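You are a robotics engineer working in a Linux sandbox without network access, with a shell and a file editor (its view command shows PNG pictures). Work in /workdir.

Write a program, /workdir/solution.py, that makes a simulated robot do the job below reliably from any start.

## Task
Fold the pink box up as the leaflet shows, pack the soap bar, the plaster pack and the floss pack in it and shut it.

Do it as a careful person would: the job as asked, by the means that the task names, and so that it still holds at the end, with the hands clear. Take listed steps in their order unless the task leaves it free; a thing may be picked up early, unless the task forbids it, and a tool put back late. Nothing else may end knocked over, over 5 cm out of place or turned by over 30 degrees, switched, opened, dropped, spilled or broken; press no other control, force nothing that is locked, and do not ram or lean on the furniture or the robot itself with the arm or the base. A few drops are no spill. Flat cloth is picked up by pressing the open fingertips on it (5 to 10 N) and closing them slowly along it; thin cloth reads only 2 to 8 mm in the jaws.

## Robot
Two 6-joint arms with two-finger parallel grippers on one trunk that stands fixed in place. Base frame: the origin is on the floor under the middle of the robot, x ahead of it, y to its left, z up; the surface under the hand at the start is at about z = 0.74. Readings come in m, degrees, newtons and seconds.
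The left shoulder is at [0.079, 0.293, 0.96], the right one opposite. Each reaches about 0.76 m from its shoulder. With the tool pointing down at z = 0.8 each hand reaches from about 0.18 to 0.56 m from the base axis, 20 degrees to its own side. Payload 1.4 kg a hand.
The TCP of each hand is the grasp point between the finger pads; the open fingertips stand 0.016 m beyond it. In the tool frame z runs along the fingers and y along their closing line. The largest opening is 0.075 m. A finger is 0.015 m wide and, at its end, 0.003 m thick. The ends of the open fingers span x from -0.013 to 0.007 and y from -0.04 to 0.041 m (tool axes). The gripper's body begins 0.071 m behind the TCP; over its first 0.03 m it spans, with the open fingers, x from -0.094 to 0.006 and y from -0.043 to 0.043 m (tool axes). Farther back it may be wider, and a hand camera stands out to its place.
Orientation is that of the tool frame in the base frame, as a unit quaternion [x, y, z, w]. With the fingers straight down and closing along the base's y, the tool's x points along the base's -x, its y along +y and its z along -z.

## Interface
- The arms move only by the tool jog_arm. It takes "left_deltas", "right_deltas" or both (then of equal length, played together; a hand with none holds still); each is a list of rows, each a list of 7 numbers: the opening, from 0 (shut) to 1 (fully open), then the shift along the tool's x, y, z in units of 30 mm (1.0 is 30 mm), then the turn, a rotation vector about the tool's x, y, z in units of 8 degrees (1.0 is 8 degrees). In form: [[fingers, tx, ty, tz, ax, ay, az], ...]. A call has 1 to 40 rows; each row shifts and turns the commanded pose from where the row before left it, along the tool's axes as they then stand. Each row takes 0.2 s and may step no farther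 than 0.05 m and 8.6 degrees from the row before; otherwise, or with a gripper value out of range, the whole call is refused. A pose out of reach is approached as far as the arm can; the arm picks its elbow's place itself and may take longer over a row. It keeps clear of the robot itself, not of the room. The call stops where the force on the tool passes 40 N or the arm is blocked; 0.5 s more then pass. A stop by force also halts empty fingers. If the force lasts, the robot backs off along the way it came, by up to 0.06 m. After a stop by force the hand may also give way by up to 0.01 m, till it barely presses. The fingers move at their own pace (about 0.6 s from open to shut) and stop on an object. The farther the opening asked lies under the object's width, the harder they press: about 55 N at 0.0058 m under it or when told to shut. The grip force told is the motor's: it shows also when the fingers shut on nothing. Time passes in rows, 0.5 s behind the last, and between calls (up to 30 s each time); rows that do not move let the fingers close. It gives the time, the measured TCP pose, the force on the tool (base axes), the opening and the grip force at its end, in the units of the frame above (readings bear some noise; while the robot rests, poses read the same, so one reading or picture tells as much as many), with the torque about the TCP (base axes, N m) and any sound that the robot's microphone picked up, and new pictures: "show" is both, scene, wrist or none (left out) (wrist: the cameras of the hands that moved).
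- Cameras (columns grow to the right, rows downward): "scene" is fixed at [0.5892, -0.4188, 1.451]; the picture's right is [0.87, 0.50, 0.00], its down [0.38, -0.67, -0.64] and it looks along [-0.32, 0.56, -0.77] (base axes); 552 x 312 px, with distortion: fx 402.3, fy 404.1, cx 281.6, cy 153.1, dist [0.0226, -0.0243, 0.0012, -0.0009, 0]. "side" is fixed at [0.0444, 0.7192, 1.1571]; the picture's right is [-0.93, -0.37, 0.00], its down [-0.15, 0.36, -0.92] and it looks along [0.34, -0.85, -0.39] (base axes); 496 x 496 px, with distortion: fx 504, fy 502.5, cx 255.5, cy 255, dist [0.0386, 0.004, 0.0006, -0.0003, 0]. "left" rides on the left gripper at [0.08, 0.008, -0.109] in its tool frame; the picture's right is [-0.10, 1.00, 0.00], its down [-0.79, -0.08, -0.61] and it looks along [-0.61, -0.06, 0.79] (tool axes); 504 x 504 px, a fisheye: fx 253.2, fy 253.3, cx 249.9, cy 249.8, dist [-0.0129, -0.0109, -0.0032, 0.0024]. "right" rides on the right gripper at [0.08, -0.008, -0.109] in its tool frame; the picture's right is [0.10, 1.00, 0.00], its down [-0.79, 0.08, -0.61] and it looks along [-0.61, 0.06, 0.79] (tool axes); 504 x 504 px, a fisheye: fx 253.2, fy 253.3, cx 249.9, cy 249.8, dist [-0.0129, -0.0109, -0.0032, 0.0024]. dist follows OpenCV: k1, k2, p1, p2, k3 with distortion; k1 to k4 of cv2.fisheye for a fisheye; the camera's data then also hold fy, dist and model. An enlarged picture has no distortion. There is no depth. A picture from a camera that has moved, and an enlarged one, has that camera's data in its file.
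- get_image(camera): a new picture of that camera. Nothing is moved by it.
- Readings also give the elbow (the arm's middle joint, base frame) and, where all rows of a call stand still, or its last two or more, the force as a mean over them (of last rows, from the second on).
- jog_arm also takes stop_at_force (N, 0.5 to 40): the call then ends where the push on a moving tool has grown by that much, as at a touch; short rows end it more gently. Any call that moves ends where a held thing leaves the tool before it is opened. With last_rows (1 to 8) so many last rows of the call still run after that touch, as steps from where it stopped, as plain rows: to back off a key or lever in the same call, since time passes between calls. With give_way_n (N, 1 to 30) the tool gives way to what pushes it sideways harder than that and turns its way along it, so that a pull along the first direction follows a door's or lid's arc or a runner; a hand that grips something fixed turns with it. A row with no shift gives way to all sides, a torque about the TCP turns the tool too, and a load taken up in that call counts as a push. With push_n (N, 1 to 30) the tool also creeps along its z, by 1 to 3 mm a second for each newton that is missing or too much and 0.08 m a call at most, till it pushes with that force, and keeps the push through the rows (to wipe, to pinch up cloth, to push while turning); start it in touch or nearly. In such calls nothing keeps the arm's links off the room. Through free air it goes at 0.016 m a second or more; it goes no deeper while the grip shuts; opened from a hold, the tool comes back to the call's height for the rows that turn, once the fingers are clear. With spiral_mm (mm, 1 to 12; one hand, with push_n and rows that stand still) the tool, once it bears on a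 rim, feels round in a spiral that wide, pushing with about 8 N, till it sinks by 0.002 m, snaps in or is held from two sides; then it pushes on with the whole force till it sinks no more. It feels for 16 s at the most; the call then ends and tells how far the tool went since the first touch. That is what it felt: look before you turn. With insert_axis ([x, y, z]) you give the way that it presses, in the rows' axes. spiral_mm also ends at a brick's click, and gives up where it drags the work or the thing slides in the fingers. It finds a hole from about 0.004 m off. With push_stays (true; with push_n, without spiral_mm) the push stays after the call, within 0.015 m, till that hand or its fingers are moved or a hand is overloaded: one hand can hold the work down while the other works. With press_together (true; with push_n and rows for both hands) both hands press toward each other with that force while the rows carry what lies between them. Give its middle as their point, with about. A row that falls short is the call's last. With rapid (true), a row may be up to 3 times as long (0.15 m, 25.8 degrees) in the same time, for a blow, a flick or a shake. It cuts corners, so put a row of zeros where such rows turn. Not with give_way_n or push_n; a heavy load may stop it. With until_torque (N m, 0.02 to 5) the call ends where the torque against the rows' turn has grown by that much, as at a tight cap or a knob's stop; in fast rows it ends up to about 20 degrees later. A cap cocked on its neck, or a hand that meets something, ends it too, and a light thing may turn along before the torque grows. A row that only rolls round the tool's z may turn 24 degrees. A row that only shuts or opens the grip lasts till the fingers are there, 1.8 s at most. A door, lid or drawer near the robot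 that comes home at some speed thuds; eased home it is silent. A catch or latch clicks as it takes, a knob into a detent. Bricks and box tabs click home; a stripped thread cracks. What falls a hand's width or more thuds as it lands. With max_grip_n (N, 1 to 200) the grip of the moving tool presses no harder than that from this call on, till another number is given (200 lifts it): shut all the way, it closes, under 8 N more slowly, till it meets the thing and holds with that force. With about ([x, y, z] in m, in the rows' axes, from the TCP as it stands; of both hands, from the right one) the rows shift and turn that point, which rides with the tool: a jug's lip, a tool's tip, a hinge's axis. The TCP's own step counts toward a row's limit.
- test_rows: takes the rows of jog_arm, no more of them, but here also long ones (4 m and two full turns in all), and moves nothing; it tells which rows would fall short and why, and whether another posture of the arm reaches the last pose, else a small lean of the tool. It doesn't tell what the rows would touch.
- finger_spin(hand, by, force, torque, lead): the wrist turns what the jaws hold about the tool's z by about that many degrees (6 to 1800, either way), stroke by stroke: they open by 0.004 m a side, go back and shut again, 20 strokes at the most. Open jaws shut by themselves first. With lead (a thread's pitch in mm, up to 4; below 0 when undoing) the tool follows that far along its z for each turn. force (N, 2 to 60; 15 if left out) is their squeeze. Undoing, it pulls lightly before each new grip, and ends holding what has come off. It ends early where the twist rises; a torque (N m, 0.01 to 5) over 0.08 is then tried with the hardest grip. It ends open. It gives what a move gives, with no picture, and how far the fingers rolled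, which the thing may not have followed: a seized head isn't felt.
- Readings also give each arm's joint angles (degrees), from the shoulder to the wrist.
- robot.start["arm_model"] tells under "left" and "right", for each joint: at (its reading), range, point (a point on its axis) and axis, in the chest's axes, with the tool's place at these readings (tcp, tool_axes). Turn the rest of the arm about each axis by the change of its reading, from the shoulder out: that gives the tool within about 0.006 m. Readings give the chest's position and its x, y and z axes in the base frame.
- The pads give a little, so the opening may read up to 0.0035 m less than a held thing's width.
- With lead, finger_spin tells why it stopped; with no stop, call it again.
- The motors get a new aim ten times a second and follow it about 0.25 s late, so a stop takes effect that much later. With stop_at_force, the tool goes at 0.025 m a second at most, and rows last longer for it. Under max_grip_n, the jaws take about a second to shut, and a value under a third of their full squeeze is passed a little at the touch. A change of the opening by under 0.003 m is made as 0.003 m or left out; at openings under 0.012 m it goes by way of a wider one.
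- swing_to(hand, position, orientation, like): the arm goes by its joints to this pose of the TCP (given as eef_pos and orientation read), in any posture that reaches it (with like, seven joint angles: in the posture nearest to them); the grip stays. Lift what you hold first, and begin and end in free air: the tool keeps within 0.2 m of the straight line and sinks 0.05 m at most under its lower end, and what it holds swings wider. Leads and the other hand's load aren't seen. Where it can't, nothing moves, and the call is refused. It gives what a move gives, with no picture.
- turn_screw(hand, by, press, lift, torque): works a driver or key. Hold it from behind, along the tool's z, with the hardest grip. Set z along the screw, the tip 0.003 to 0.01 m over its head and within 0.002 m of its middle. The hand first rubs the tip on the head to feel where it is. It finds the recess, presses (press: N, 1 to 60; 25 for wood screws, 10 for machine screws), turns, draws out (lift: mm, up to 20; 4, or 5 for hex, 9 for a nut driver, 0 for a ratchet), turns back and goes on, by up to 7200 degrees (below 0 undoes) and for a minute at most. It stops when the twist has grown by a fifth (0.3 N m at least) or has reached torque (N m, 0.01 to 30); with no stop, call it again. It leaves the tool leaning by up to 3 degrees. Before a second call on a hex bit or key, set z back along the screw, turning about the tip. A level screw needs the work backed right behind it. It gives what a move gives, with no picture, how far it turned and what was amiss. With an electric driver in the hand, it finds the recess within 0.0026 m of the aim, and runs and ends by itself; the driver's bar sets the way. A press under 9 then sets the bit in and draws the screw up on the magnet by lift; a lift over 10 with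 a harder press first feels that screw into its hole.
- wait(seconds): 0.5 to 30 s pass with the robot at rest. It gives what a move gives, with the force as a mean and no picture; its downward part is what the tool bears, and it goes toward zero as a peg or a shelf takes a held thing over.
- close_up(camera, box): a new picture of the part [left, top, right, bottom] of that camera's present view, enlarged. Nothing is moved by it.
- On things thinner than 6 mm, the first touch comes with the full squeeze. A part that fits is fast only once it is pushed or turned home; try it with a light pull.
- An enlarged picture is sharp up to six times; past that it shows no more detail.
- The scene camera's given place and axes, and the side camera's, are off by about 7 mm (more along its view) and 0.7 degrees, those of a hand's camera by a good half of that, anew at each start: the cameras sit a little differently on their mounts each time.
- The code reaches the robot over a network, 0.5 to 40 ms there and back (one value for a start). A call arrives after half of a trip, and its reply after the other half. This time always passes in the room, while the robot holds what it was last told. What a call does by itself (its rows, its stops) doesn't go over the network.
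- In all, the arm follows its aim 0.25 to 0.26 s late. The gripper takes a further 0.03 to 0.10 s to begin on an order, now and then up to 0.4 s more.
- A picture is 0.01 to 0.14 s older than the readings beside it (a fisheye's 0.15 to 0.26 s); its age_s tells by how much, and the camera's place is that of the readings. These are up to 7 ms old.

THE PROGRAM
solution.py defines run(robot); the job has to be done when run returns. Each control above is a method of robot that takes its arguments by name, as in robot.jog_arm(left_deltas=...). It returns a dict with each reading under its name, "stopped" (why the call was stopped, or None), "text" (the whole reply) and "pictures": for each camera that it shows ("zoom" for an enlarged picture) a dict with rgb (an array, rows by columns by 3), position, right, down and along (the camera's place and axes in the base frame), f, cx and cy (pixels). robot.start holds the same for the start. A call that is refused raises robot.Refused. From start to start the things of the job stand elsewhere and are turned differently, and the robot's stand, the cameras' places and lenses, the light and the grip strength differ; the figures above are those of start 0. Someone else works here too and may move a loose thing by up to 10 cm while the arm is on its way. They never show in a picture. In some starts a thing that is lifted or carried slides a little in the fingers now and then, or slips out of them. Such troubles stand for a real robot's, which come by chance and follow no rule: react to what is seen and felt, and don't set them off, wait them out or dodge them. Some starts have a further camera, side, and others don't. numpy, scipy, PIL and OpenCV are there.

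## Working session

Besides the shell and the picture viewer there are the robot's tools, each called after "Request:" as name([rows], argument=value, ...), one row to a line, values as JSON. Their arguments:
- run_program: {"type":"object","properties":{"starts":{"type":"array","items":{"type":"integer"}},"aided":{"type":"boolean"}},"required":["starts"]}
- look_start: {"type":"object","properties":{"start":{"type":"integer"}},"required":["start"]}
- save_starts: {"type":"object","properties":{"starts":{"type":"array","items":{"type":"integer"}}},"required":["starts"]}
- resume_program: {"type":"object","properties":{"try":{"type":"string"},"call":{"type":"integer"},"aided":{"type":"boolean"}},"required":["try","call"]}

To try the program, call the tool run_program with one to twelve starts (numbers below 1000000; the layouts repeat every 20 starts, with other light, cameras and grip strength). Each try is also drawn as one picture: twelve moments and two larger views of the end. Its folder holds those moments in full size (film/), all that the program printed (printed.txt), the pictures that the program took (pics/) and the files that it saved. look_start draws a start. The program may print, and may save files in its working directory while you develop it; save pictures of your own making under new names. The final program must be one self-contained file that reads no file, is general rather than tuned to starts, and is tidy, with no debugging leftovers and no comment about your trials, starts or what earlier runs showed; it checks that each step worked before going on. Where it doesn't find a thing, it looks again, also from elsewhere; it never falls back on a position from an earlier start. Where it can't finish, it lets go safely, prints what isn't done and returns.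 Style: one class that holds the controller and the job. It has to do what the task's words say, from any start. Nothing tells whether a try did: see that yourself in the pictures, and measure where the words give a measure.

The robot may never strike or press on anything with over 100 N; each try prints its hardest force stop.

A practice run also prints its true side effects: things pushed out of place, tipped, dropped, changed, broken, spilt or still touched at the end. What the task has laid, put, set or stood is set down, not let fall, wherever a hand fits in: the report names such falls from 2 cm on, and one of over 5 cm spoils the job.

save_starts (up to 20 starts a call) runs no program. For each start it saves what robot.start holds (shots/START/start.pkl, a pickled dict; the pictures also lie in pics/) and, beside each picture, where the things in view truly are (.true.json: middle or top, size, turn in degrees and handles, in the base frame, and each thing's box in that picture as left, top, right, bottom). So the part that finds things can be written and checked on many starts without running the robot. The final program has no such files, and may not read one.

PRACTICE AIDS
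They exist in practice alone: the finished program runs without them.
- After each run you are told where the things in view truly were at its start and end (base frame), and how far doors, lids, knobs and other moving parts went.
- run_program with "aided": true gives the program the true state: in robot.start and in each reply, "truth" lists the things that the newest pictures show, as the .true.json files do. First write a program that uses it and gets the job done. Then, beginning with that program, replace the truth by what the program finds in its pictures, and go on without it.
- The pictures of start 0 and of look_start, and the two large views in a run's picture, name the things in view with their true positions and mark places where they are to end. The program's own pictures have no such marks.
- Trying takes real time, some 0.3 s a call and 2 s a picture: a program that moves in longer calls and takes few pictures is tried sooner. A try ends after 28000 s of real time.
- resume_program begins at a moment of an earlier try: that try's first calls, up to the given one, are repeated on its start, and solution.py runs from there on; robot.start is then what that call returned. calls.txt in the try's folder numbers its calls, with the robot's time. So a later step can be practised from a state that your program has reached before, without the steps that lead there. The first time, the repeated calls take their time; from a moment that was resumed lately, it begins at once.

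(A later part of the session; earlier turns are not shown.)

```bash
cd /workdir && cat src/25_find.py
```

```text
    # ---------------------------------------------------------------- finding things

    def match_box(self, views, middle, yaws, span):
        def faces_at(yaw):
            shape = self.state[:SHAPE].copy()
            shape[BOX] = *middle, yaw
            return box_faces(shape)

        return match("box", views, faces_at, middle, yaws, span, 0.4, 4 * MM)

    def search_blank(self, views):
        """Place (x, y, yaw) of the flat blank anywhere before the robot, and its score."""
        middle, yaws = np.array([0.38, 0, TABLE]), np.radians(np.arange(-90, 270, 4))
        return best_match(self.match_box(views, middle, yaws, 0.32), middle, yaws, 4 * MM)

    def search_box(self, views):
        """Take the box to stand at the place near its last one that fits the views best."""
        for span, turns in ((0.12, np.arange(-36, 37, 6)), (0.03, np.arange(-6, 7, 3))):
            middle, yaws = self.state[:3].copy(), self.state[3] + np.radians(turns)
            self.state[[0, 1, 3]] = best_match(self.match_box(views, middle, yaws, span), middle, yaws, 4 * MM)[0]
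        self.unsettle(8, 4)

    def search_good(self, name, views, near=None, span=0.12):
        """Place (x, y, yaw) of a thing to pack, anywhere or near a place, and its score."""
        height = self.state[2] + GOODS[name][2] * MM * (1 if name == "floss pack" else 0.5)
        place, span = (np.array([0.5, 0, 0]), 0.45) if near is None else (near, span)
        for step, turns in ((3 * MM, np.arange(-90, 90, 10)), (2 * MM, np.arange(-12, 13, 4)), (MM, np.arange(-4, 5))):
            middle, yaws = np.r_[place[:2], height], place[2] + np.radians(turns)
            scores = match(name, views, lambda yaw: block_faces(name, (*middle[:2], yaw), self.state[2]), middle, yaws, span, 0.07, step)
            (place, score), span = best_match(scores, middle, yaws, step), 0.03 if step > 2 * MM else 0.01
        return place, score

    def find_blank(self):
        """Find the flat blank in all cameras' pictures, and take the side on which its lid lies."""
        self.state[2], self.state[HANDED] = TABLE, 1
        for hand in HANDS:
            self.park(hand)
        place, score = self.search_blank([self.view(name) for name in ("scene", *HANDS)])
        if score < 0.8:
            raise Failed("the flat pink box is not in sight")
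        self.state[[0, 1, 3]], self.state[HANDED] = place, np.sign(np.cos(place[2]))

    def find_box(self, groups):
        """Find the box again from above with both hands' cameras, and see how these groups of its creases stand."""
        for end, along in ((-1, -90), (1, 170)):
            hand, (x, y, _) = self.hand_at(end), carry(box_frame(self.state), along * MM * Y)
            pose = self.leaning(hand, frame([max(x, 0.3) + 0.05, y, self.state[2] + 0.24], stance(0, 5)))
            self.travel(hand, Aim(pose, OPENING, ()), 200)
        pictures = {hand: self.view(hand).picture for hand in HANDS}
        self.search_box([self.placed(*pair) for pair in pictures.items()])
        for _ in range(2):
            for names in groups:
                self.choose_angles(names, [self.placed(*pair) for pair in pictures.items()])
            self.unsettle(3, 1.5)
            for pair in pictures.items():
                self.fit_picture(*pair)
        miss = min(misfit(self.placed(*pair), self.state).sum() for pair in pictures.items())
        self.unsettle(2, 1)
        for hand in HANDS:
            self.park(hand, 200)
        if miss > 0.15:
            raise Failed("the box is not in sight")

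    def look_down(self, hand, x, y):
        """A view of the table around a place from above."""
        pose = self.leaning(hand, frame([x - 0.1, y, self.state[2] + 0.24], stance(0, 10)))
        self.travel(hand, Aim(pose, OPENING, ()), 200)
        return self.look(hand)

    def find_goods(self, names):
        """Look the table over with both hands' cameras for these things."""
        for x, spots in ((0.48, (0.22, 0.02)), (0.56, (0.32, 0.12)), (0.4, (0.32, 0.1))):
            views = []
            for hand, side in zip(HANDS, (1, -1)):
                views += [self.look_down(hand, x, side * y) for y in spots]
                self.park(hand, 200)
            found = {name: self.search_good(name, views) for name in names}
            self.goods.update({name: place for name, (place, score) in found.items() if score > 1.3})
            names = [name for name, (_, score) in found.items() if score <= 1.3]
            if not names:
                return
        raise Failed(f"the {names[0]} is not in sight")

    def find_table_edge(self):
        """The table's near edge is the last dark line across the picture before the box."""
        picture = self.view("scene").picture
        self.fit_picture("scene", picture)
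        middle, cells, step = np.array([0.3, 0, self.state[2]]), 200, 2 * MM
        rgb = balanced(overhead(self.placed("scene", picture), middle, cells, step))
        pale, light = np.abs(rgb - 1).max(-1) < 0.15, rgb.mean(-1)
        drop = pale[4:-2] & pale[6:] & (light[:-6] < 0.85 * light[4:-2]) & (light[:-6] > 0)
        places = middle[0] + (np.arange(len(drop)) - cells) * step
        lines = places[(drop.sum(1) > 50) & (places < self.state[0] - 0.08)]
        self.table_edge = lines.max() if len(lines) else self.state[0] - 0.13

    def survey(self):
        self.find_table_edge()
        self.find_goods(list(GOODS))
        self.row_end = max(self.top_of(name)[:, 0].max() for name in GOODS)

    # ---------------------------------------------------------------- making room

    def top_of(self, name, place=None):
        """Points on the top of a thing to pack, where it lies or at another place."""
        x, y, yaw = self.goods[name] if place is None else place
        shares = np.linspace(-0.5, 0.5, 5)
        points = np.array(list(product(shares, shares, [1]))) * GOODS[name] * MM
        return carry(frame([x, y, self.state[2]], exp_turn(UP * yaw)), points)

    def points_on(self, panels):
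        poses = panel_poses(self.state)[0]
        return np.vstack([carry(poses[name], GRIDS[name]) for name in panels])

    def obstacles(self, but):
        """Points on the robot's plate, on the box and on the things to pack, but for one."""
        tops = [self.top_of(name, place) for name, place in {**self.goods, **self.packed}.items() if name != but]
        return np.vstack([ROBOT_PLATE, self.points_on(CREASES), *tops])

    @staticmethod
    def leeway(aim, points):
        """How far (mm) the points stay from the hand."""
        local, half = carry(np.linalg.inv(aim.pose), points) / MM, aim.width / 2
        blocks = [(-18, 7, half + 5, -1, 16), (-33, 7, half + 8, -18, -1), (-48, 7, half + 14, -30, -18), (-62, 7, half + 19, -42, -30),
                  (-94, 7, max(half + 24, 43), -86, -42), (-75, -13, 31, -190, -86), (-90, 5, 55, -250, -190), (-15, 110, 27, -141, -97)]
        return min(outside(local, (x0, -y, z0), (x1, y, z1)) for x0, x1, y, z0, z1 in blocks)

    def over_good(self, place, yaw, lean, height, width, force=None):
        """Aim that puts the fingertips at a height over a place on the table."""
        axes, point = stance(np.degrees(yaw), lean), np.r_[place[:2], self.state[2] + height * MM]
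        return Aim(frame(point - axes @ TIP * MM, axes), width, () if force is None else [(force, point)])

    def foot(self, hand):
        return self.forward(hand, self.joints[hand])[1][0][:2]

    def hands_for(self, place):
        return sorted(HANDS, key=lambda hand: np.linalg.norm(place[:2] - self.foot(hand)))

    def go_over(self, hand, aim):
        """Bring one hand over the things to pack, with the other out of the way."""
        self.park(HANDS[hand == "left"])
        self.travel(hand, aim)

    def sight(self, hand, name, sure=False):
        """Look at a thing from close by. Returns whether it lies where it was thought to; if that is sure, it is not searched for."""
        known = self.goods[name]
        place, score = self.search_good(name, [self.look(hand)], known, 0.03 if sure else 0.12)
        if score < 0.65:
            if not sure:
                self.park(hand, 200)
                self.find_goods([name])
            return sure
        place[2] = known[2] + wrapped(place[2] - known[2], np.pi / 2 if name == "floss pack" else np.pi)
        self.goods[name] = place
        return np.linalg.norm(place[:2] - known[:2]) < 12 * MM and abs(place[2] - known[2]) < 0.2

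    def drag_path(self, hand, name, target):
        """Aims that slide a thing to the target with two fingertips on its top."""
        start, obstacles = self.goods[name], self.obstacles(name)
        way, out = target - start, start[:2] - self.foot(hand)
        push = 2.5 * np.r_[way[:2], 0] / max(np.linalg.norm(way[:2]), 0.03)

        def step(share, aside):
            yaw = np.arctan2(out[1], out[0]) + aside + (share - 0.2) * 1.35 * way[2]
            for lean in range(20, 48, 3):
                aim = self.over_good(start + share * way, yaw, lean, GOODS[name][2], GOODS[name][1] - 14, push * (share > 0) - 7 * UP)
                if self.within_reach(hand, [aim, drawn_back(aim, -15), drawn_back(aim, -10, 15)]):
                    return aim if min(self.leeway(drawn_back(aim, 0, up), obstacles) for up in (0, 50, 100, 150)) > 4 else None
            return None

        for aside in np.radians([0, 20, -20, 40, -40, 60, -60]):
            path = [step(share, aside) for share in np.linspace(0, 1, 6)]
            if None not in path:
                return path
        raise Failed(f"the {name} is out of reach")

    def drag(self, name, target):
        """Slide a thing to the target (x, y, yaw); it is left alone if it is found to lie elsewhere than was thought."""
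        hand = self.hands_for(self.goods[name])[0]
        self.go_over(hand, drawn_back(self.drag_path(hand, name, target)[0], 35, 25)._replace(width=OPENING))
        if self.sight(hand, name):
            path = self.drag_path(hand, name, target)
            self.move(hand, [drawn_back(path[0], 0, 10)], 15)
            self.settle(hand, drawn_back(path[0], 0, 10), 1.5 * MM)
            self.move(hand, [drawn_back(path[0], 0)] + path, 8)
            self.goods[name] = np.r_[carry(self.tool(hand), TIP * MM)[:2], target[2]]
            self.ease(hand, 12)
            self.move(hand, [drawn_back(Aim(self.tool(hand), OPENING, ()), 30, 20)])
            self.sight(hand, name)
        return hand

    def standing_at(self, site):
        """The box's x, y and yaw in the room for a site, whose y counts toward the lid and whose yaw brings the lid nearer."""
        x, y, yaw = site
        return np.array([x, y, yaw] if self.state[HANDED] > 0 else [x, -y, np.pi - yaw])

    def room_at(self, place, stage, points):
        """How far (mm) the points are from the box's footprint at a place, and how much too near the robot it is."""
        box = box_frame([place[0], place[1], 0, place[2], self.state[HANDED]])
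        local = carry(np.linalg.inv(box), points)[:, :2] / MM
        short = max(max(least, self.table_edge) - carry(box, np.r_[point, 0] * MM)[0] for point, least in stage.outposts)
        return min(outside(local, *corners) for corners in stage.footprint), max(short / MM, 0)

    def spare(self, name):
        """How far a thing can go back toward the end of the row."""
        spare = self.row_end - self.top_of(name)[:, 0].max()
        return spare if spare > 15 * MM else 0

    def make_room(self, name, side):
        """Slide the box by a side (0: flat) to where a stage of the work has room, and first push back what lies in the way."""
        stage = STAGES[name]
        lined_up = np.vstack([self.top_of(good) + self.spare(good) * X for good in self.goods] + [np.full((1, 3), 9.0)])

        def cost(place):
            room, short = self.room_at(place, stage, lined_up)
            miss = place - self.standing_at((stage.x, stage.y, 0))
            miss[2] = wrapped(miss[2])
            return np.square([*(miss / (0.02, 0.025, 0.09)), max(14 - room, 0) / 4, short / 2]).sum()

        sites = product(stage.x + np.arange(-0.05, 0.061, 0.005), stage.y + np.arange(-0.03, 0.031, 0.015), np.radians(np.arange(-8, 11, 2)))
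        best = min(map(self.standing_at, sites), key=cost)
        for good in list(self.goods):
            for _ in range(3):
                room = self.room_at(best, stage, self.top_of(good))[0]
                if room < 8 and self.spare(good):
                    self.park(self.drag(good, self.goods[good] + min(self.spare(good), (25 - room) * MM) * X))
        for _ in range(2):
            if cost(self.state[[0, 1, 3]]) > cost(best) + 3:
                self.park(self.shift_box(side, best) if side else self.drag_blank(best))
        self.site = self.state[[0, 1, 3]]

    def keep_site(self):
        """Slide the box back if it has been moved off the place where it is packed and shut."""
        miss = self.state[[0, 1, 3]] - self.site
        if np.linalg.norm(miss[:2]) > 20 * MM or abs(wrapped(miss[2])) > np.radians(8):
            self.make_room("packing", 1)

    # ---------------------------------------------------------------- folding
```

```bash
cd /workdir && cat src/30_fold.py
```

```text
    # ---------------------------------------------------------------- folding

    def calibrate(self):
        """Show the blank to each hand's camera from the postures in which the hand will work."""
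        views = [((20, 30, 105), 40, 15), ((0, 60, 55), 90, 25), ((-50, -20, 55), 90, 20), ((60, 0, 55), 80, 30), ((0, 40, 65), 0, 10)]
        for end in (1, -1):
            self.park(self.hand_at(end))
        for end in (1, -1):
            hand = self.hand_at(end)
            for number, ((x, y, z), yaw, lean) in enumerate(views):
                aims = [self.aim((x + out, end * y, z), stance(-end * yaw, lean), OPENING) for out in range(0, 100, 10)]
                aim = next((aim for aim in aims if self.leeway(aim, ROBOT_PLATE) > 14), aims[-1])
                self.travel(hand, aim._replace(pose=self.leaning(hand, aim.pose)), 60)
                picture = self.view(hand).picture
                if number < 3:
                    self.find_fingertips(hand, picture)
                self.look(hand, self.placed(hand, picture))
            self.park(hand)

    def press_on(self, hand, x, y, axes, force=21):
        """Hold the card down on the table with the shut fingers."""
        point = np.array([x, y, 3])
        for share in (1, 0.75):
            self.travel(hand, self.aim(point - 55 * axes[:, 2], axes))
            self.look(hand)
            self.move(hand, [self.aim(point - 12 * axes[:, 2], axes)], 20)
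            if self.move(hand, [self.aim(point, axes), self.aim(point, axes, force=-share * force * UP)], 10):
                return
        raise Failed(f"the {hand} hand cannot hold the card down")

    def pinch_lean(self, hand, name, edge, yaw, width, least=0):
        """The least lean with which the hand can pinch up this edge; None if there is none."""
        outward = crease_of(name)[1]
        outer, inside = round(outward @ turn(UP, yaw) @ Y), edge + (4 - width) * outward + 3 * UP
        for lean in range(least, 40, 5):
            aims = [self.aim(inside + (8, 0, up), stance(yaw, lean, outer * roll), width, -outer) for roll, up in ((-3, 18), (-3, -10), (32, 0))]
            if self.within_reach(hand, aims):
                return lean
        return None

    def pinch_lift(self, hand, name, edge, yaw, width, least_lean):
        """Pinch a lying panel's edge against a fingertip pressed on the card, and roll the hand to lift it."""
        outward = crease_of(name)[1]
        outer, beyond = round(outward @ turn(UP, yaw) @ Y), edge + 4 * outward
        inside, lean = beyond - width * outward + 3 * UP, self.pinch_lean(hand, name, edge, yaw, width, least_lean)
        if lean is None:
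            raise Failed(f"the {name} is out of reach")
        level = stance(yaw, lean, -outer * 2.8)
        self.travel(hand, self.aim(beyond + 14 * UP, level, width, outer))
        self.look(hand)
        poised = self.aim(beyond + 7 * UP, level, width, outer)
        self.move(hand, [poised])
        self.settle(hand, poised)
        for down in [slant * X - UP for slant in (0, 0.15, 0.3, 0.4)]:
            landed = self.aim(inside, level, width, -outer, 20 * down, -6 * UP)
            if self.clear_of_robot(hand, landed):
                break
        if self.move(hand, [self.aim(beyond, level, width, outer, -3 * UP), landed], 6):
            width = self.jaws(hand, 2, 24 if name.endswith("side") and self.angle(name) > 5.5 else 17)
            inside = np.r_[self.fingertip(hand, -outer)[:2], 3]
            for roll, seconds in ((11, 2.5), (21, 2), (29, 1)):
                rolled = self.aim(inside, stance(yaw, lean, outer * roll), width, -outer, 24 * down, 4 * UP)
                if hand not in self.adrift and self.width(hand) > 25 and self.move(hand, [rolled._replace(width=2)], 10):
                    self.wait(seconds)
        self.let_go(hand, self.width(hand) + 14, 0, 40)

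    def folded(self, name, point):
        """Where a point of the flat blank now is in the box frame."""
        return carry(np.linalg.inv(box_frame(self.state)) @ panel_poses(self.state)[0][name], np.multiply(point, MM)) / MM

    def start_fold(self, hand, names, edge, yaw, width, least_lean=0):
        """Pinch up the lying panels, of which the last bears the edge, until the edge stays off the table."""
        outer = round(crease_of(names[-1])[1] @ turn(UP, yaw) @ Y)
        for _ in range(6):
            if self.folded(names[-1], edge)[2] <= 13.5:
                self.pinch_lift(hand, names[-1], edge, yaw, width, least_lean)
                for name in names:
                    self.expect(name, self.angle(name) + 8 / len(names), 10 / len(names))
                self.unsettle(3, 1)
                self.travel(hand, self.aim(edge + 55 * UP, stance(yaw, 22), OPENING, outer), 50)
                self.look(hand)
        if self.folded(names[-1], edge)[2] <= 13.5:
            raise Failed(f"the {names[-1]} does not come off the table")

    def overfold(self, hand, name):
        """Push a started panel over past upright with the pad of the outer finger, so that its crease sets."""
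        fold = FOLDS[name]
        edge = np.array(fold.edge)
        point, outward = crease_of(name)
        length = (edge - point) @ outward
        hinge = edge - length * outward
        outer = round(outward @ turn(UP, fold.yaw) @ Y)
        axes = stance(fold.yaw, self.pinch_lean(hand, name, *fold[1:5]) or fold.lean)

        def place(angle):
            c, s = polar(angle)
            if angle <= 90:
                return hinge + (1.5 + length * c) * outward + max(length * s - 9, 3) * UP
            return hinge + ((length - 9) * c + 1.5 * s) * outward + (1.5 + (length - 9) * s - 1.5 * c) * UP

        def pad(angle, clear=0.0, push=0.0):
            c, s = polar(angle)
            preload = np.clip((70 - angle) / 30, 0, 1)
            force = push * (c * UP - s * outward - preload * (c * outward + s * UP))
            return self.aim(place(angle) + clear * outward, axes, length + 14, outer, force)

        self.travel(hand, pad(self.angle(name), 9))
        self.look(hand)
        self.move(hand, [pad(angle, 0, 4) for angle in np.linspace(self.angle(name), 70, 4)], 6)
        push = 4.0
        for angle in np.r_[np.arange(80, fold.top, 10), fold.top, fold.top]:
            self.move(hand, [pad(angle, 0, push)], 8)
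            c, s = polar(angle)
            lag = (place(angle) - self.fingertip(hand, outer)) @ (c * UP - s * outward)
            push = np.clip(push + 0.12 * lag, 2, 12)
        self.wait(4)
        self.move(hand, [pad(angle) for angle in np.linspace(fold.top, fold.rest, 4)] + [pad(fold.rest, 16)], 8)
        self.expect(name, fold.rest, 6)

    def crease(self, name):
        """Fold a side, a wing or the flap up from the table, while the other hand holds the card down."""
        fold = FOLDS[name]
        pusher, holder = self.hand_at(fold.end), self.hand_at(-fold.end)
        for allowance in (20, 8):
            if self.angle(name) < fold.least:
                self.park(holder)
                self.start_fold(pusher, [name], np.array(fold.edge), fold.yaw, fold.width)
                self.press_on(holder, *fold.hold, stance(*fold.axes))
                self.overfold(pusher, name)
                self.ease(holder, 0, 50)
                self.inspect(pusher, name, fold.rest)
                self.park(holder)
            if self.angle(name) < fold.least - allowance:
                raise Failed(f"the {name} does not stay up")

    def on_side(self, side, along, height):
        """The point of a side wall's plane at this height."""
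        c, s = polar(self.angle(SIDE[side] + " side"))
        return np.array([side * (86.5 + (height - 1.5) * c / s), along, height])

    def grip_wall(self, hand, point, axes, force=25, width=36):
        """Take a standing wall between the fingers."""
        self.travel(hand, self.aim(point - 40 * axes[:, 2], axes, width))
        self.look(hand)
        self.move(hand, [self.aim(point, axes, width)], 15)
        self.settle(hand, self.aim(point, axes, width), 1.5 * MM)
        if np.linalg.norm(self.fingertip(hand) - point) > 12 or self.jaws(hand, 0, force) < 0.8:
            raise Failed("the wall is not between the fingers")

    def side_grip(self, side, end, along, lean, height):
        """The point and the tool axes with which the hand at that end grips a side."""
        return self.on_side(side, end * along, height), stance(-end * 90, lean, -end * side * (88 - self.angle(SIDE[side] + " side")))

    def hold_upright(self, hand, side, along, axes, force=15):
        """Grip a side so that it stands square, and press the box onto the table by it."""
        point = np.array([side * 86.5, along, 23])
        self.grip_wall(hand, point, axes, 40, 52)
        self.move(hand, [self.aim(point, axes, force=-force * UP)], 8)

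    def let_go(self, hand, width=36, back=45, rise=0):
        """Stop pressing, open the fingers and draw them back along their length."""
        self.ease(hand)
        self.jaws(hand, width)
        self.ease(hand, rise, back)

    def sliding(self, place, aim):
        """The aim, carried along with the box on its way to a place (x, y, yaw)."""
        start = box_frame(self.state)
        change = place - self.state[[0, 1, 3]]
        change[2] = wrapped(change[2])
        path = []
        for share in np.linspace(0, 1, 7):
            x, y, yaw = self.state[[0, 1, 3]] + share * change
            motion = box_frame([x, y, self.state[2], yaw, self.state[HANDED]]) @ np.linalg.inv(start)
            path.append(Aim(motion @ aim.pose, aim.width, [(force, carry(motion, point)) for force, point in aim.pushes]))
        return path

    def shift_box(self, side, place):
        """Slide the box to a place by a side that stands."""
        def room(choice):
            hand, (point, axes) = self.hand_at(choice[1]), self.side_grip(side, choice[1], 10, choice[0], 29)
            path = self.sliding(place, self.aim(point - 45 * axes[:, 2], axes))[::3]
            return min(20, self.leeway(self.aim(point, axes, 36), lid), *(self.joint_room(hand, self.reach(hand, aim.pose)) for aim in path))

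        lid = self.points_on(("lid", "far wing", "near wing", "flap"))
        lean, end = max(product((10, 20, 30), (-1, 1)), key=room)
        hand, (point, axes) = self.hand_at(end), self.side_grip(side, end, 10, lean, 29)
        self.park(self.hand_at(-end))
        self.grip_wall(hand, point, axes)
        self.move(hand, self.sliding(place, self.aim(point + 2 * UP, axes)), 12)
        self.state[[0, 1, 3]] = place
        self.move(hand, [self.aim(point, axes)])
        self.unsettle(4, 2)
        self.let_go(hand)
        self.look(hand)
        return hand

    def drag_blank(self, place):
        """Slide the flat blank to a place with two fingertips on its base."""
        hand, point, axes = self.hands_for(self.state)[0], np.array([0, 0, 3]), stance(0, 24)
        pull = 4 * box_frame(self.state)[:3, :3].T @ unit([*(place[:2] - self.state[:2]), 0])
        self.travel(hand, self.aim(point + 15 * UP, axes, 70))
        self.move(hand, [self.aim(point, axes, 70, force=-12 * UP)], 6)
        self.move(hand, self.sliding(place, self.aim(point, axes, 70, force=pull - 12 * UP)), 10)
        self.state[[0, 1, 3]] = *carry(self.tool(hand), TIP * MM)[:2], place[2]
        self.unsettle(6, 5)
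        self.ease(hand, 90)
        self.look(hand)
        return hand

    def fold_sides(self):
        """Begin with the side that is within reach; the box is then slid by it to where the other is."""
        def first_side():
            return max((1, -1), key=lambda side: (self.angle(SIDE[side] + " side") > 10, side * (0.36 - self.state[0])))

        name = SIDE[first_side()] + " side"
        fold = FOLDS[name]
        if self.angle(name) < 10 and not self.pinch_lean(self.hand_at(-1), name, fold.edge + 15 * X, fold.yaw, fold.width, fold.lean):
            self.make_room("blank", 0)
        first = first_side()
        self.crease(SIDE[first] + " side")
        self.make_room(SIDE[-first] + " side", first)
        self.crease(SIDE[-first] + " side")

    def fold_ear(self, side, end):
        """Sweep an ear inward past square with the shut fingers, while the other hand holds its wall."""
        name = f"{SIDE[side]} {END[end]} ear"
        sweeper, holder = self.hand_at(end), self.hand_at(-end)
        hinge, axes = self.on_side(side, end * 78.3, 27), stance(-end * 90, 37)

        def tip(angle, clear, push=0.0):
            c, s = polar(angle)
            along, ahead = np.array([-side * s, end * c, 0]), np.array([-side * c, -end * s, 0])
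            return self.aim(hinge + 38 * along - clear * ahead, axes, force=push * ahead)

        self.travel(sweeper, tip(self.angle(name), 22), 80)
        self.grip_wall(holder, *self.side_grip(side, -end, 45, 34, 28))
        self.move(sweeper, [tip(angle, 6, 1.5) for angle in np.r_[np.arange(self.angle(name), 145, 20), 152]], 8)
        self.wait(3)
        if gap(self.tool(sweeper), tip(152, 6).pose)[0] > 15 * MM:
            raise Failed(f"the {name} does not give way")
        self.move(sweeper, [tip(135, 8), tip(110, 12)], 10)
        self.ease(sweeper, 55)
        self.let_go(holder)
        self.inspect(sweeper, name, 92)

    def fold_ears(self):
        self.make_room("front", 1)
        for side, end in product((1, -1), (1, -1)):
            name = f"{SIDE[side]} {END[end]} ear"
            if self.angle(name) < 70:
                self.fold_ear(side, end)
            if self.angle(name) < 70:
                raise Failed(f"the {name} does not stay in")

    def at_front(self, finger, x, row):
        y, z, lean, roll, width, ahead, up = row
        return self.aim((x, y, z), stance(0, lean, roll), width, finger, ahead * Y + up * UP)

    def trace(self, hand, finger, x, path):
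        """Lead a fingertip through a table of places in a plane across the front wall."""
        rows = [[np.interp(place, range(len(path)), column) for column in np.transpose(path)] for place in np.arange(0, len(path) - 0.9, 0.5)]
        self.follow(hand, [self.at_front(finger, x, row) for row in rows])

    def hook_inner_wall(self, hand, x=-18):
        """Get under the inner wall's edge and push it over, leaning on the edge so that the front wall stays low."""
        edge = self.folded("inner wall", (x, -184.2, 0))[1]
        scoop = stance(0, 0, 40)
        start = self.aim((x, edge - 10, 5), scoop)
        self.travel(hand, start, 70)
        self.settle(hand, start)
        self.move(hand, [self.aim((x, edge - 8, 2), scoop, force=-UP), self.aim((x, edge + 11, 3), scoop, force=Y)], 6)
        self.trace(hand, 1, x, HOOK)
        self.wait(2)
        self.move(hand, [self.aim((x, y, z), stance(0, 0, -15)) for y, z in ((-125, 66), (-155, 70), (-165, 100))], 10)
        for name, degrees in (("near side", 91), ("front wall", 15), ("wall top", 1)):
            self.expect(name, degrees, 2)
        self.inspect(hand, "inner wall", 54)
        if self.angle("inner wall") < 35:
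            raise Failed("the inner wall has not come over")

    def roll_front(self, hand, x=-58):
        """Keep the front wall up with one finger, and press the inner wall over the ears with the other."""
        y, z, _, roll = RAISE[0][:4]
        self.move(hand, [self.aim((x, y - 20, z + up), stance(0, 0, roll), OPENING, -1) for up in (70, 5)])
        self.trace(hand, -1, x, RAISE)
        self.move(hand, [self.at_front(-1, x, row) for row in PRESS], 6)
        for ahead, down in ((0, 13), (-2, 16), (1, 19), (-4, 22), (2, 24), (-5, 25), (2, 26), (-5, 26)):
            height = self.fingertip(hand, 1)[2]
            if height < 38 or not self.move(hand, [self.at_front(-1, x, (-83, height - 4, 0, 6, 36, ahead, -down))], 6):
                break
        for name, degrees in (("near side", 83), ("front wall", 60), ("wall top", 20), ("inner wall", 80)):
            self.expect(name, degrees, 10)
        if self.fingertip(hand, 1)[2] < 42:
            self.trace(hand, -1, x, SQUEEZE)
        if self.width(hand) > 25:
            self.let_go(hand, OPENING, 60)
            raise Failed("the inner wall does not go down over the ears")

    def lock_front(self, hand, x=-60):
        """Squeeze the rolled wall square and bear on its ridge with the palm until both tabs click home."""
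        def bear(force, width):
            pose = self.aim((x, -83, 23), stance(0, -27), width, -1).pose
            aim = Aim(pose, width, [(-force * UP, carry(pose, [-0.09, 0, -0.065]))])
            return self.insist(hand, aim)

        self.clicks = 0
        for width in (9.3, 9.1, 9.5, 8.7, 9.2, 9.8, 8.3, 9.3):
            self.jaws(hand, 15)
            if not bear(10, 15) or self.fingertip(hand)[2] > 42:
                break
            self.jaws(hand, width)
            for force in (24, 29):
                if self.clicks < 2 and bear(force, width) and self.reading[hand + "_grip_force"] < 30:
                    self.wait(2)
            bear(10, width)
            if self.clicks >= 2:
                break
        self.jaws(hand, 18)
        self.let_go(hand, OPENING, 60)
        if self.clicks < 2:
            raise Failed("the inner wall's tabs do not click into the base")
        for name, degrees in (("front wall", 89.5), ("wall top", 81), ("inner wall", 98.5), ("far side", 88.8), ("near side", 88.8),
                              ("far front ear", 89.6), ("near front ear", 89.6)):
            self.expect(name, degrees, 0.7)
        self.unsettle(4, 3)
        self.look(hand)

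    def fold_front(self):
        roller, holder = self.hand_at(-1), self.hand_at(1)
        self.make_room("front", 1)
        self.start_fold(roller, ["wall top", "inner wall"], np.array([15, -184.2, 0]), 0, 69, 12)
        self.hold_upright(holder, -1, 41, stance(-90, 34, -4.5), 20)
        if self.angle("inner wall") < 35:
            self.hook_inner_wall(roller)
        self.roll_front(roller)
        self.let_go(holder)
        self.lock_front(roller)
```

```bash
cd /workdir && cat src/40_lid.py src/45_pack.py src/50_job.py
```

```text
    def fold_lid(self):
        for stage, names in (("far wing", ("flap", "far wing")), ("near wing", ("near wing",))):
            if any(self.angle(name) < FOLDS[name].least for name in names):
                self.make_room(stage, 1)
                for name in names:
                    self.crease(name)

    def lift_lid(self, hand, top=60):
        """Take the flap and swing the lid and the back wall up by it, so that a finger fits under them."""
        flap = self.angle("flap")

        def grip(angle):
            (c, s), (cf, sf) = polar(angle), polar(angle + flap)
            return np.array([0, 81.6 + 202 * c + 17 * cf, 1.5 + 202 * s + 17 * sf]), stance(0, 20, angle + flap - 90)

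        def held(angle, pull):
            c, s = polar(angle)
            return self.aim(*grip(angle), force=pull * np.array([0, c - s, s + c]))

        self.grip_wall(hand, *grip(0), 25, 30)
        self.move(hand, [held(angle, 1.5) for angle in np.linspace(5, top, 8)], 12)
        self.wait(4)
        self.move(hand, [held(angle, 0) for angle in np.linspace(top, 0.65 * (top - 20), 4)], 12)
        self.let_go(hand, 30, 35)
        self.expect("back wall", 0.65 * (top - 25), 6)
        self.expect("lid", 0, 3)

    def behind_lid(self, angle, radius, width, push=0.0, roll=-68):
        """Aim that sets the upper fingertip behind the lid, at an angle and a radius about the back wall's crease."""
        c, s = polar(angle)
        point = np.array([0, 81.6 + radius * c + 3 * s, 1.5 + radius * s - 3 * c])
        return self.aim(point, stance(0, 10, roll), width, -1, push * np.array([0, -s, 0.5 * c]))

    def raise_back(self):
        """Stand the back wall up, with the lid on it, while the other hand holds the base down."""
        lifter, holder = self.hand_at(1), self.hand_at(-1)
        self.make_room("packing", 1)
        self.bring_within_reach()
        self.park(lifter)
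        self.press_on(holder, 0, 15, stance(90, 33), 18)
        self.lift_lid(lifter)
        self.travel(lifter, self.behind_lid(14, 255, 26), 150)
        path = (14, 178), (30, 178), (46, 170), (48, 110), (52, 72)
        self.move(lifter, [self.behind_lid(angle, radius, 26) for angle, radius in path], 12)
        self.follow(lifter, [self.behind_lid(angle, 66, 26, 3) for angle in (65, 78, 88, 92)])
        self.wait(5)
        self.move(lifter, [self.behind_lid(angle, radius, 26) for angle, radius in ((85, 66), (60, 68), (40, 85), (20, 255))], 15)
        self.expect("lid", 2, 5)
        self.ease(holder, 70)
        self.inspect(holder, "back wall", 43)
        if self.angle("back wall") < 28:
            raise Failed("the back wall does not stay up")

    def over_lid(self, lid, push=0.0, width=60):
        """Aim that backs the back wall with one fingertip and holds the lid that far above level with the other."""
        c, s = polar(lid)
        lower = np.array([0, 84.6, 44])
        roll = lid + np.degrees(np.arcsin((3 + 6.5 * c - 3 * s) / width))
        return self.aim(lower, stance(0, 10, -roll), width, 1, -push * Y, 2.3 * np.array([0, -s, -c]))

    def on_flap(self, lid, flap, clear=0.0):
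        """A point outside the flap, and the way into it there, with the lid that far above level."""
        c, s = polar(flap - lid)
        inward = np.array([0, s, -c])
        hinge = np.array([0, 81.6, 50.5]) + 152.9 * np.array([0, -1, 1]) * np.r_[0, polar(lid)]
        return hinge + 30 * np.array([0, -c, -s]) - (2.5 + clear) * inward, inward

    def hold_ridge(self, hand):
        """Lay the shut fingers across the front wall's ridge and press the box onto the table by it."""
        axes = stance(0, 10, 62)
        self.travel(hand, self.aim((0, -105, 85), axes))
        self.look(hand)
        above = self.aim((0, -67, 61), axes)
        self.move(hand, [above])
        self.settle(hand, above, 1.5 * MM)
        self.move(hand, [self.aim((0, -66, 53), axes, force=-down * UP) for down in (2, 9)], 8)
        if self.fingertip(hand)[2] < 42:
            raise Failed("the hand has missed the front wall's ridge")

    def lower_lid(self, closer, tucker):
        """Bring the lid over with its wings inside the sides, while the other hand holds the box."""
        self.hold_ridge(tucker)
        self.travel(closer, self.behind_lid(20, 255, 26), 190)
        self.move(closer, [self.behind_lid(angle, radius, 26) for angle, radius in ((30, 150), (40, 90), (50, 70))], 15)
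        self.follow(closer, [self.behind_lid(angle, 66, 26, 2.5) for angle in (65, 78, 90)])
        self.follow(closer, [self.over_lid(lid, 1, width) for lid, width in ((64, 40), (60, 60), (52, 60), (45, 60), (38, 60), (31, 60), (24, 60))])
        self.move(closer, [self.over_lid(24, 0.5)], 6)
        self.ease(tucker, 5, 55)

    def tuck_flap(self, closer, tucker):
        """Fold the flap in past square while the lid comes down, so that it enters behind the inner wall."""
        tuck = stance(0, 10, 35)
        self.move(tucker, [self.aim((0, -118, 105), tuck)])
        point, inward = self.on_flap(24, 60, 8)
        self.move(tucker, [self.aim(point, tuck)])
        backed, offset = self.fingertip(closer, 1)[1], np.zeros(3)
        for lid, flap, push in ((24, 70, 1), (23, 84, 2), (22, 98, 3), (21, 110, 3.5), (17, 109, 3.5), (13.5, 106, 3.5)):
            point, inward = self.on_flap(lid, flap, -0.8 * push)
            self.move_both({tucker: [self.aim(point + offset, tuck, force=push * unit(inward + Y))], closer: [self.over_lid(lid, 0.4 * push)]}, 5)
            point[1] += self.fingertip(closer, 1)[1] - backed
            offset = np.clip(offset + 0.7 * (point - self.fingertip(tucker)), -15, 15)
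        self.move_both({tucker: [self.aim(point + (0, -14, 2), tuck)], closer: [self.over_lid(9, 0)]}, 5)

    def press_home(self, closer, tucker):
        top = stance(0, 10, 30)
        self.move(tucker, [self.aim((0, -100, 100), top), self.aim((0, -43, 95), top)])
        self.move_both({tucker: [self.aim((0, -46, 70), top, force=-2 * UP), self.aim((0, -48, 52), top, force=-9 * UP)],
                        closer: [self.over_lid(6), self.over_lid(1)]}, 6)
        self.wait(5)
        height = self.fingertip(tucker)[2]
        self.ease(closer, 60)
        self.ease(tucker, 50)
        if height > 56:
            raise Failed("the lid does not go down")

    def shut(self):
        closer, tucker = self.hand_at(1), self.hand_at(-1)
        self.keep_site()
        self.park(closer)
        self.lower_lid(closer, tucker)
        self.tuck_flap(closer, tucker)
        self.press_home(closer, tucker)
        self.park(closer)
        for name, degrees in (("back wall", 88), ("flap", 86), ("far wing", 91), ("near wing", 91)):
            self.expect(name, degrees, 3)
        self.travel(tucker, self.aim((-20, -90, 110), stance(0, 15, 20), OPENING))
        self.wait(3)
        self.inspect(tucker, "lid", 93)
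        self.park(tucker)
        if self.angle("back wall") + self.angle("lid") < 172:
            raise Failed("the lid does not stay shut")

    # ---------------------------------------------------------------- packing

    def in_slot(self, name, lean, height, force=None):
        """Aim over a thing's place in the box; the hand leans less than it is asked to where its camera needs the room."""
        while lean > 8 and self.leeway(self.aim((*SLOTS[name], 7), stance(0, lean)), ROBOT_PLATE) < 9:
            lean -= 4
        return self.aim((*SLOTS[name], height), stance(0, lean), force=force)

    def in_box(self, name):
        """Where a thing lies in the box frame: x and y (mm), and the degrees by which it lies askew."""
        x, y, _ = carry(np.linalg.inv(box_frame(self.state)), self.top_of(name).mean(0)) / MM
        return np.array([x, y, np.degrees(wrapped(self.goods[name][2] - self.state[3], np.pi))])

    def is_inside(self, name):
        return np.abs(self.in_box(name)[:2]).max() < 65

    def agape(self, name):
        return GOODS[name][1] + (12 if self.is_inside(name) else 23)

    def plan_grasp(self, name, place, obstacles, margin):
        """A hand, its turn against the thing and its lean with which the thing can be taken at this place and set in the box."""
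        for lean, hand in product((20, 15, 25, 30), self.hands_for(place)):
            out = np.r_[unit(place[:2] - self.foot(hand)), 0]
            facing = np.pi * (out @ exp_turn(UP * place[2]) @ X < 0)
            for turned in (facing, facing + np.pi):
                aims = [self.over_good(place + out * margin * MM, place[2] + turned + np.radians(skewed), lean, height, self.agape(name))
                        for height in (4, 72, 38, 100, 125, 150) for skewed in (-margin / 2, margin / 2)]
                if (self.within_reach(hand, aims[:4] + [self.in_slot(name, lean, height) for height in (7, 72)])
                        and min(self.leeway(aim, obstacles) for aim in aims) > 2 + margin / 3):
                    return hand, turned, lean
        return None

    def handy_place(self, name, obstacles):
        """The nearest place to which a thing can be slid so that a hand can take it."""
        start, low = self.goods[name], obstacles[obstacles[:, 2] < self.state[2] + 0.04, :2]
        moves = np.array(list(product(np.arange(-150, 46, 15) * MM, np.arange(-180, 181, 30) * MM, np.radians([0, 20, -20, 40, -40, 60, -60]))))
        for move in sorted(moves, key=lambda move: np.linalg.norm(move * (0.7, 1, 0.1))):
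            tops = [self.top_of(name, start + share * move) for share in (0.3, 0.55, 0.8, 1)]
            if (min(np.linalg.norm(top[:, None, :2] - low, axis=-1).min() for top in tops) > 12 * MM
                    and tops[-1][:, 0].max() < self.row_end + 5 * MM and self.plan_grasp(name, start + move, obstacles, 15)):
                return start + move
        raise Failed(f"there is no place at which the {name} could be taken")

    def bring_within_reach(self):
        """Slide those things nearer that could not be taken where they lie once the lid is up."""
        for name in sorted(self.goods, key=lambda name: abs(self.goods[name][1] - self.state[1])):
            for _ in range(3):
                lying, self.state[FOLD["back wall"]] = self.state[FOLD["back wall"]], np.radians(45)
                obstacles, self.state[FOLD["back wall"]] = self.obstacles(name), lying
                if self.plan_grasp(name, self.goods[name], obstacles, 5) is None:
                    self.drag(name, self.handy_place(name, obstacles))

    def grasp(self, name, hand, turned, lean):
        """Take a thing across its width. Returns whether the fingers hold it."""
        def over(height, width):
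            return self.over_good(self.goods[name], self.goods[name][2] + turned, lean, height + 3 * self.is_inside(name), width)

        self.go_over(hand, over(72, OPENING))
        if not self.sight(hand, name, self.is_inside(name)):
            return False
        high, above, down = (over(height, self.agape(name)) for height in (66, 30, 4))
        if not self.within_reach(hand, [high, above, down]):
            return False
        self.move(hand, [high, above], 20)
        self.settle(hand, above, 1.5 * MM)
        self.move(hand, [down], 8)
        self.settle(hand, down, 1.5 * MM)
        if gap(self.tool(hand), down.pose)[0] < 8 * MM and abs(self.jaws(hand, 0, 10) - GOODS[name][1] - 2) < 9:
            self.carried = hand, down._replace(width=0)
            return True
        self.jaws(hand, down.width)
        self.ease(hand, 70)
        return False

    def carry_path(self, name, hand, turned, lean):
        """The lowest way from where a thing is held to over its place in the box that keeps the hand off the lid."""
        place, box, obstacles = self.goods[name], box_frame(self.state), self.obstacles(name)
        yaw, end = place[2] + turned, self.in_slot(name, lean, 72)
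        twist = wrapped(np.arctan2(box[1, 0], box[0, 0]) - yaw)
        ways = [[self.over_good(place, yaw, lean, 72, 0),
                 self.over_good(place[:2] - max(self.in_box(name)[1] - level, 0) * MM * box[:2, 1], yaw + share * twist, lean, height, 0)]
                for height, level, share in product((72, 95), (40, 10), (0.2, 0, 0.4))]
        for way in ways + [[self.over_good(place, yaw, lean, height, 0) for height in (72, 210)] + [self.in_slot(name, lean, 210)]]:
            with suppress(Failed):
                poses = [self.leaning(hand, aim.pose) for aim in way] + [end.pose]
                passed = [Aim(between(a, b, part), 50, ()) for a, b in zip(poses, poses[1:]) for part in np.linspace(0.1, 1, 10)]
                if min(self.leeway(aim, obstacles) for aim in passed) > (8 if len(way) == 2 else 0) and self.within_reach(hand, passed[2::3]):
                    return [Aim(pose, 0, ()) for pose in poses]
        raise Failed(f"there is no free way to carry the {name}")

    def put_in(self, name, hand, turned, lean):
        """Carry the held thing over the far side, set it down in the box and see where it has come to lie."""
        width = self.width(hand)
        if self.move(hand, self.carry_path(name, hand, turned, lean), 20) and self.width(hand) > width - 6:
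            self.look(hand)
            over = self.in_slot(name, lean, 35)
            if self.move(hand, [self.in_slot(name, lean, 66), over], 12):
                self.settle(hand, over, 1.5 * MM)
                self.move(hand, [self.in_slot(name, lean, 7, force=-1.5 * UP)], 6)
        held = self.width(hand) > width - 6
        self.jaws(hand, width + 8)
        self.carried = None
        self.goods[name] = np.r_[carry(self.tool(hand), TIP * MM)[:2], self.state[3]]
        here = Aim(self.tool(hand), width + 8, ())
        self.move(hand, [self.adapted(hand, aim) for aim in (drawn_back(here, 0, 3), drawn_back(here, 0, 75), drawn_back(here, 0, 90)._replace(width=OPENING))], 15)
        self.sight(hand, name, held and self.is_inside(name))

    def pack_good(self, name):
        """Put a thing in the box. Where it comes to lie off its place, it is taken up again, twice at the most."""
        corrections = 0
        for _ in range(10):
            obstacles = self.obstacles(name)
            plan = self.plan_grasp(name, self.goods[name], obstacles, 0)
            if self.is_inside(name):
                if plan is None or corrections == 2 or (np.abs(self.in_box(name) - (*SLOTS[name], 0)) < (6, 9, 12)).all():
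                    self.packed[name] = self.goods.pop(name)
                    return
                corrections += 1
            if plan is None:
                self.drag(name, self.handy_place(name, obstacles))
            elif self.grasp(name, *plan):
                self.put_in(name, *plan)
        raise Failed(f"the {name} cannot be packed")

    def pack(self):
        self.keep_site()
        for name in sorted(self.goods, key=lambda name: abs(self.goods[name][1] - self.state[1])):
            self.pack_good(name)

    # ---------------------------------------------------------------- the job

    def set_up(self):
        self.find_blank()
        self.calibrate()
        self.survey()

    def back_off(self):
        """Set down what is carried, let go of the box and park the hands."""
        if self.carried:
            (hand, aim), self.carried = self.carried, None
            self.travel(hand, aim, 72)
        for hand in HANDS:
            self.let_go(hand, self.width(hand) + 15)
        for hand in HANDS:
            self.park(hand, 200)

    def attempt(self, step, creases, tries=5):
        """Do a step, and after a mishap find the box again and begin the step anew. Returns whether it got done."""
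        for number in range(tries + 1):
            try:
                if number:
                    self.back_off()
                if number == tries:
                    break
                if number and step != self.set_up:
                    self.find_box(creases)
                step()
                return True
            except (Failed, self.robot.Refused) as trouble:
                print(f"Mishap: {trouble}.")
        return False

    def steps(self):
        """The steps of the job, each with the groups of creases that a mishap in it may leave at unknown angles."""
        sides, ears, wings = ([[name] for name in CREASES if name.endswith(kind)] for kind in ("side", "ear", ("wing", "flap")))
        lid = [["back wall", "lid"], ["flap"]]
        return [("find the box and the things", self.set_up, []),
                ("fold the sides up", self.fold_sides, sides),
                ("fold the ears in", self.fold_ears, ears),
                ("roll the front wall", self.fold_front, [["front wall", "inner wall"]]),
                ("crease the lid's wings and flap", self.fold_lid, wings),
                ("raise the back wall", self.raise_back, lid),
                ("pack the things", self.pack, lid),
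                ("shut the lid", self.shut, lid)]

    def do_job(self):
        steps = self.steps()
        for number, (_, step, creases) in enumerate(steps):
            if not self.attempt(step, creases):
                print("Not done:", "; ".join(words for words, _, _ in steps[number:]) + ".")
                return
        print("The box is folded, packed and shut.")


def run(robot):
    BoxPacker(robot).do_job()
```

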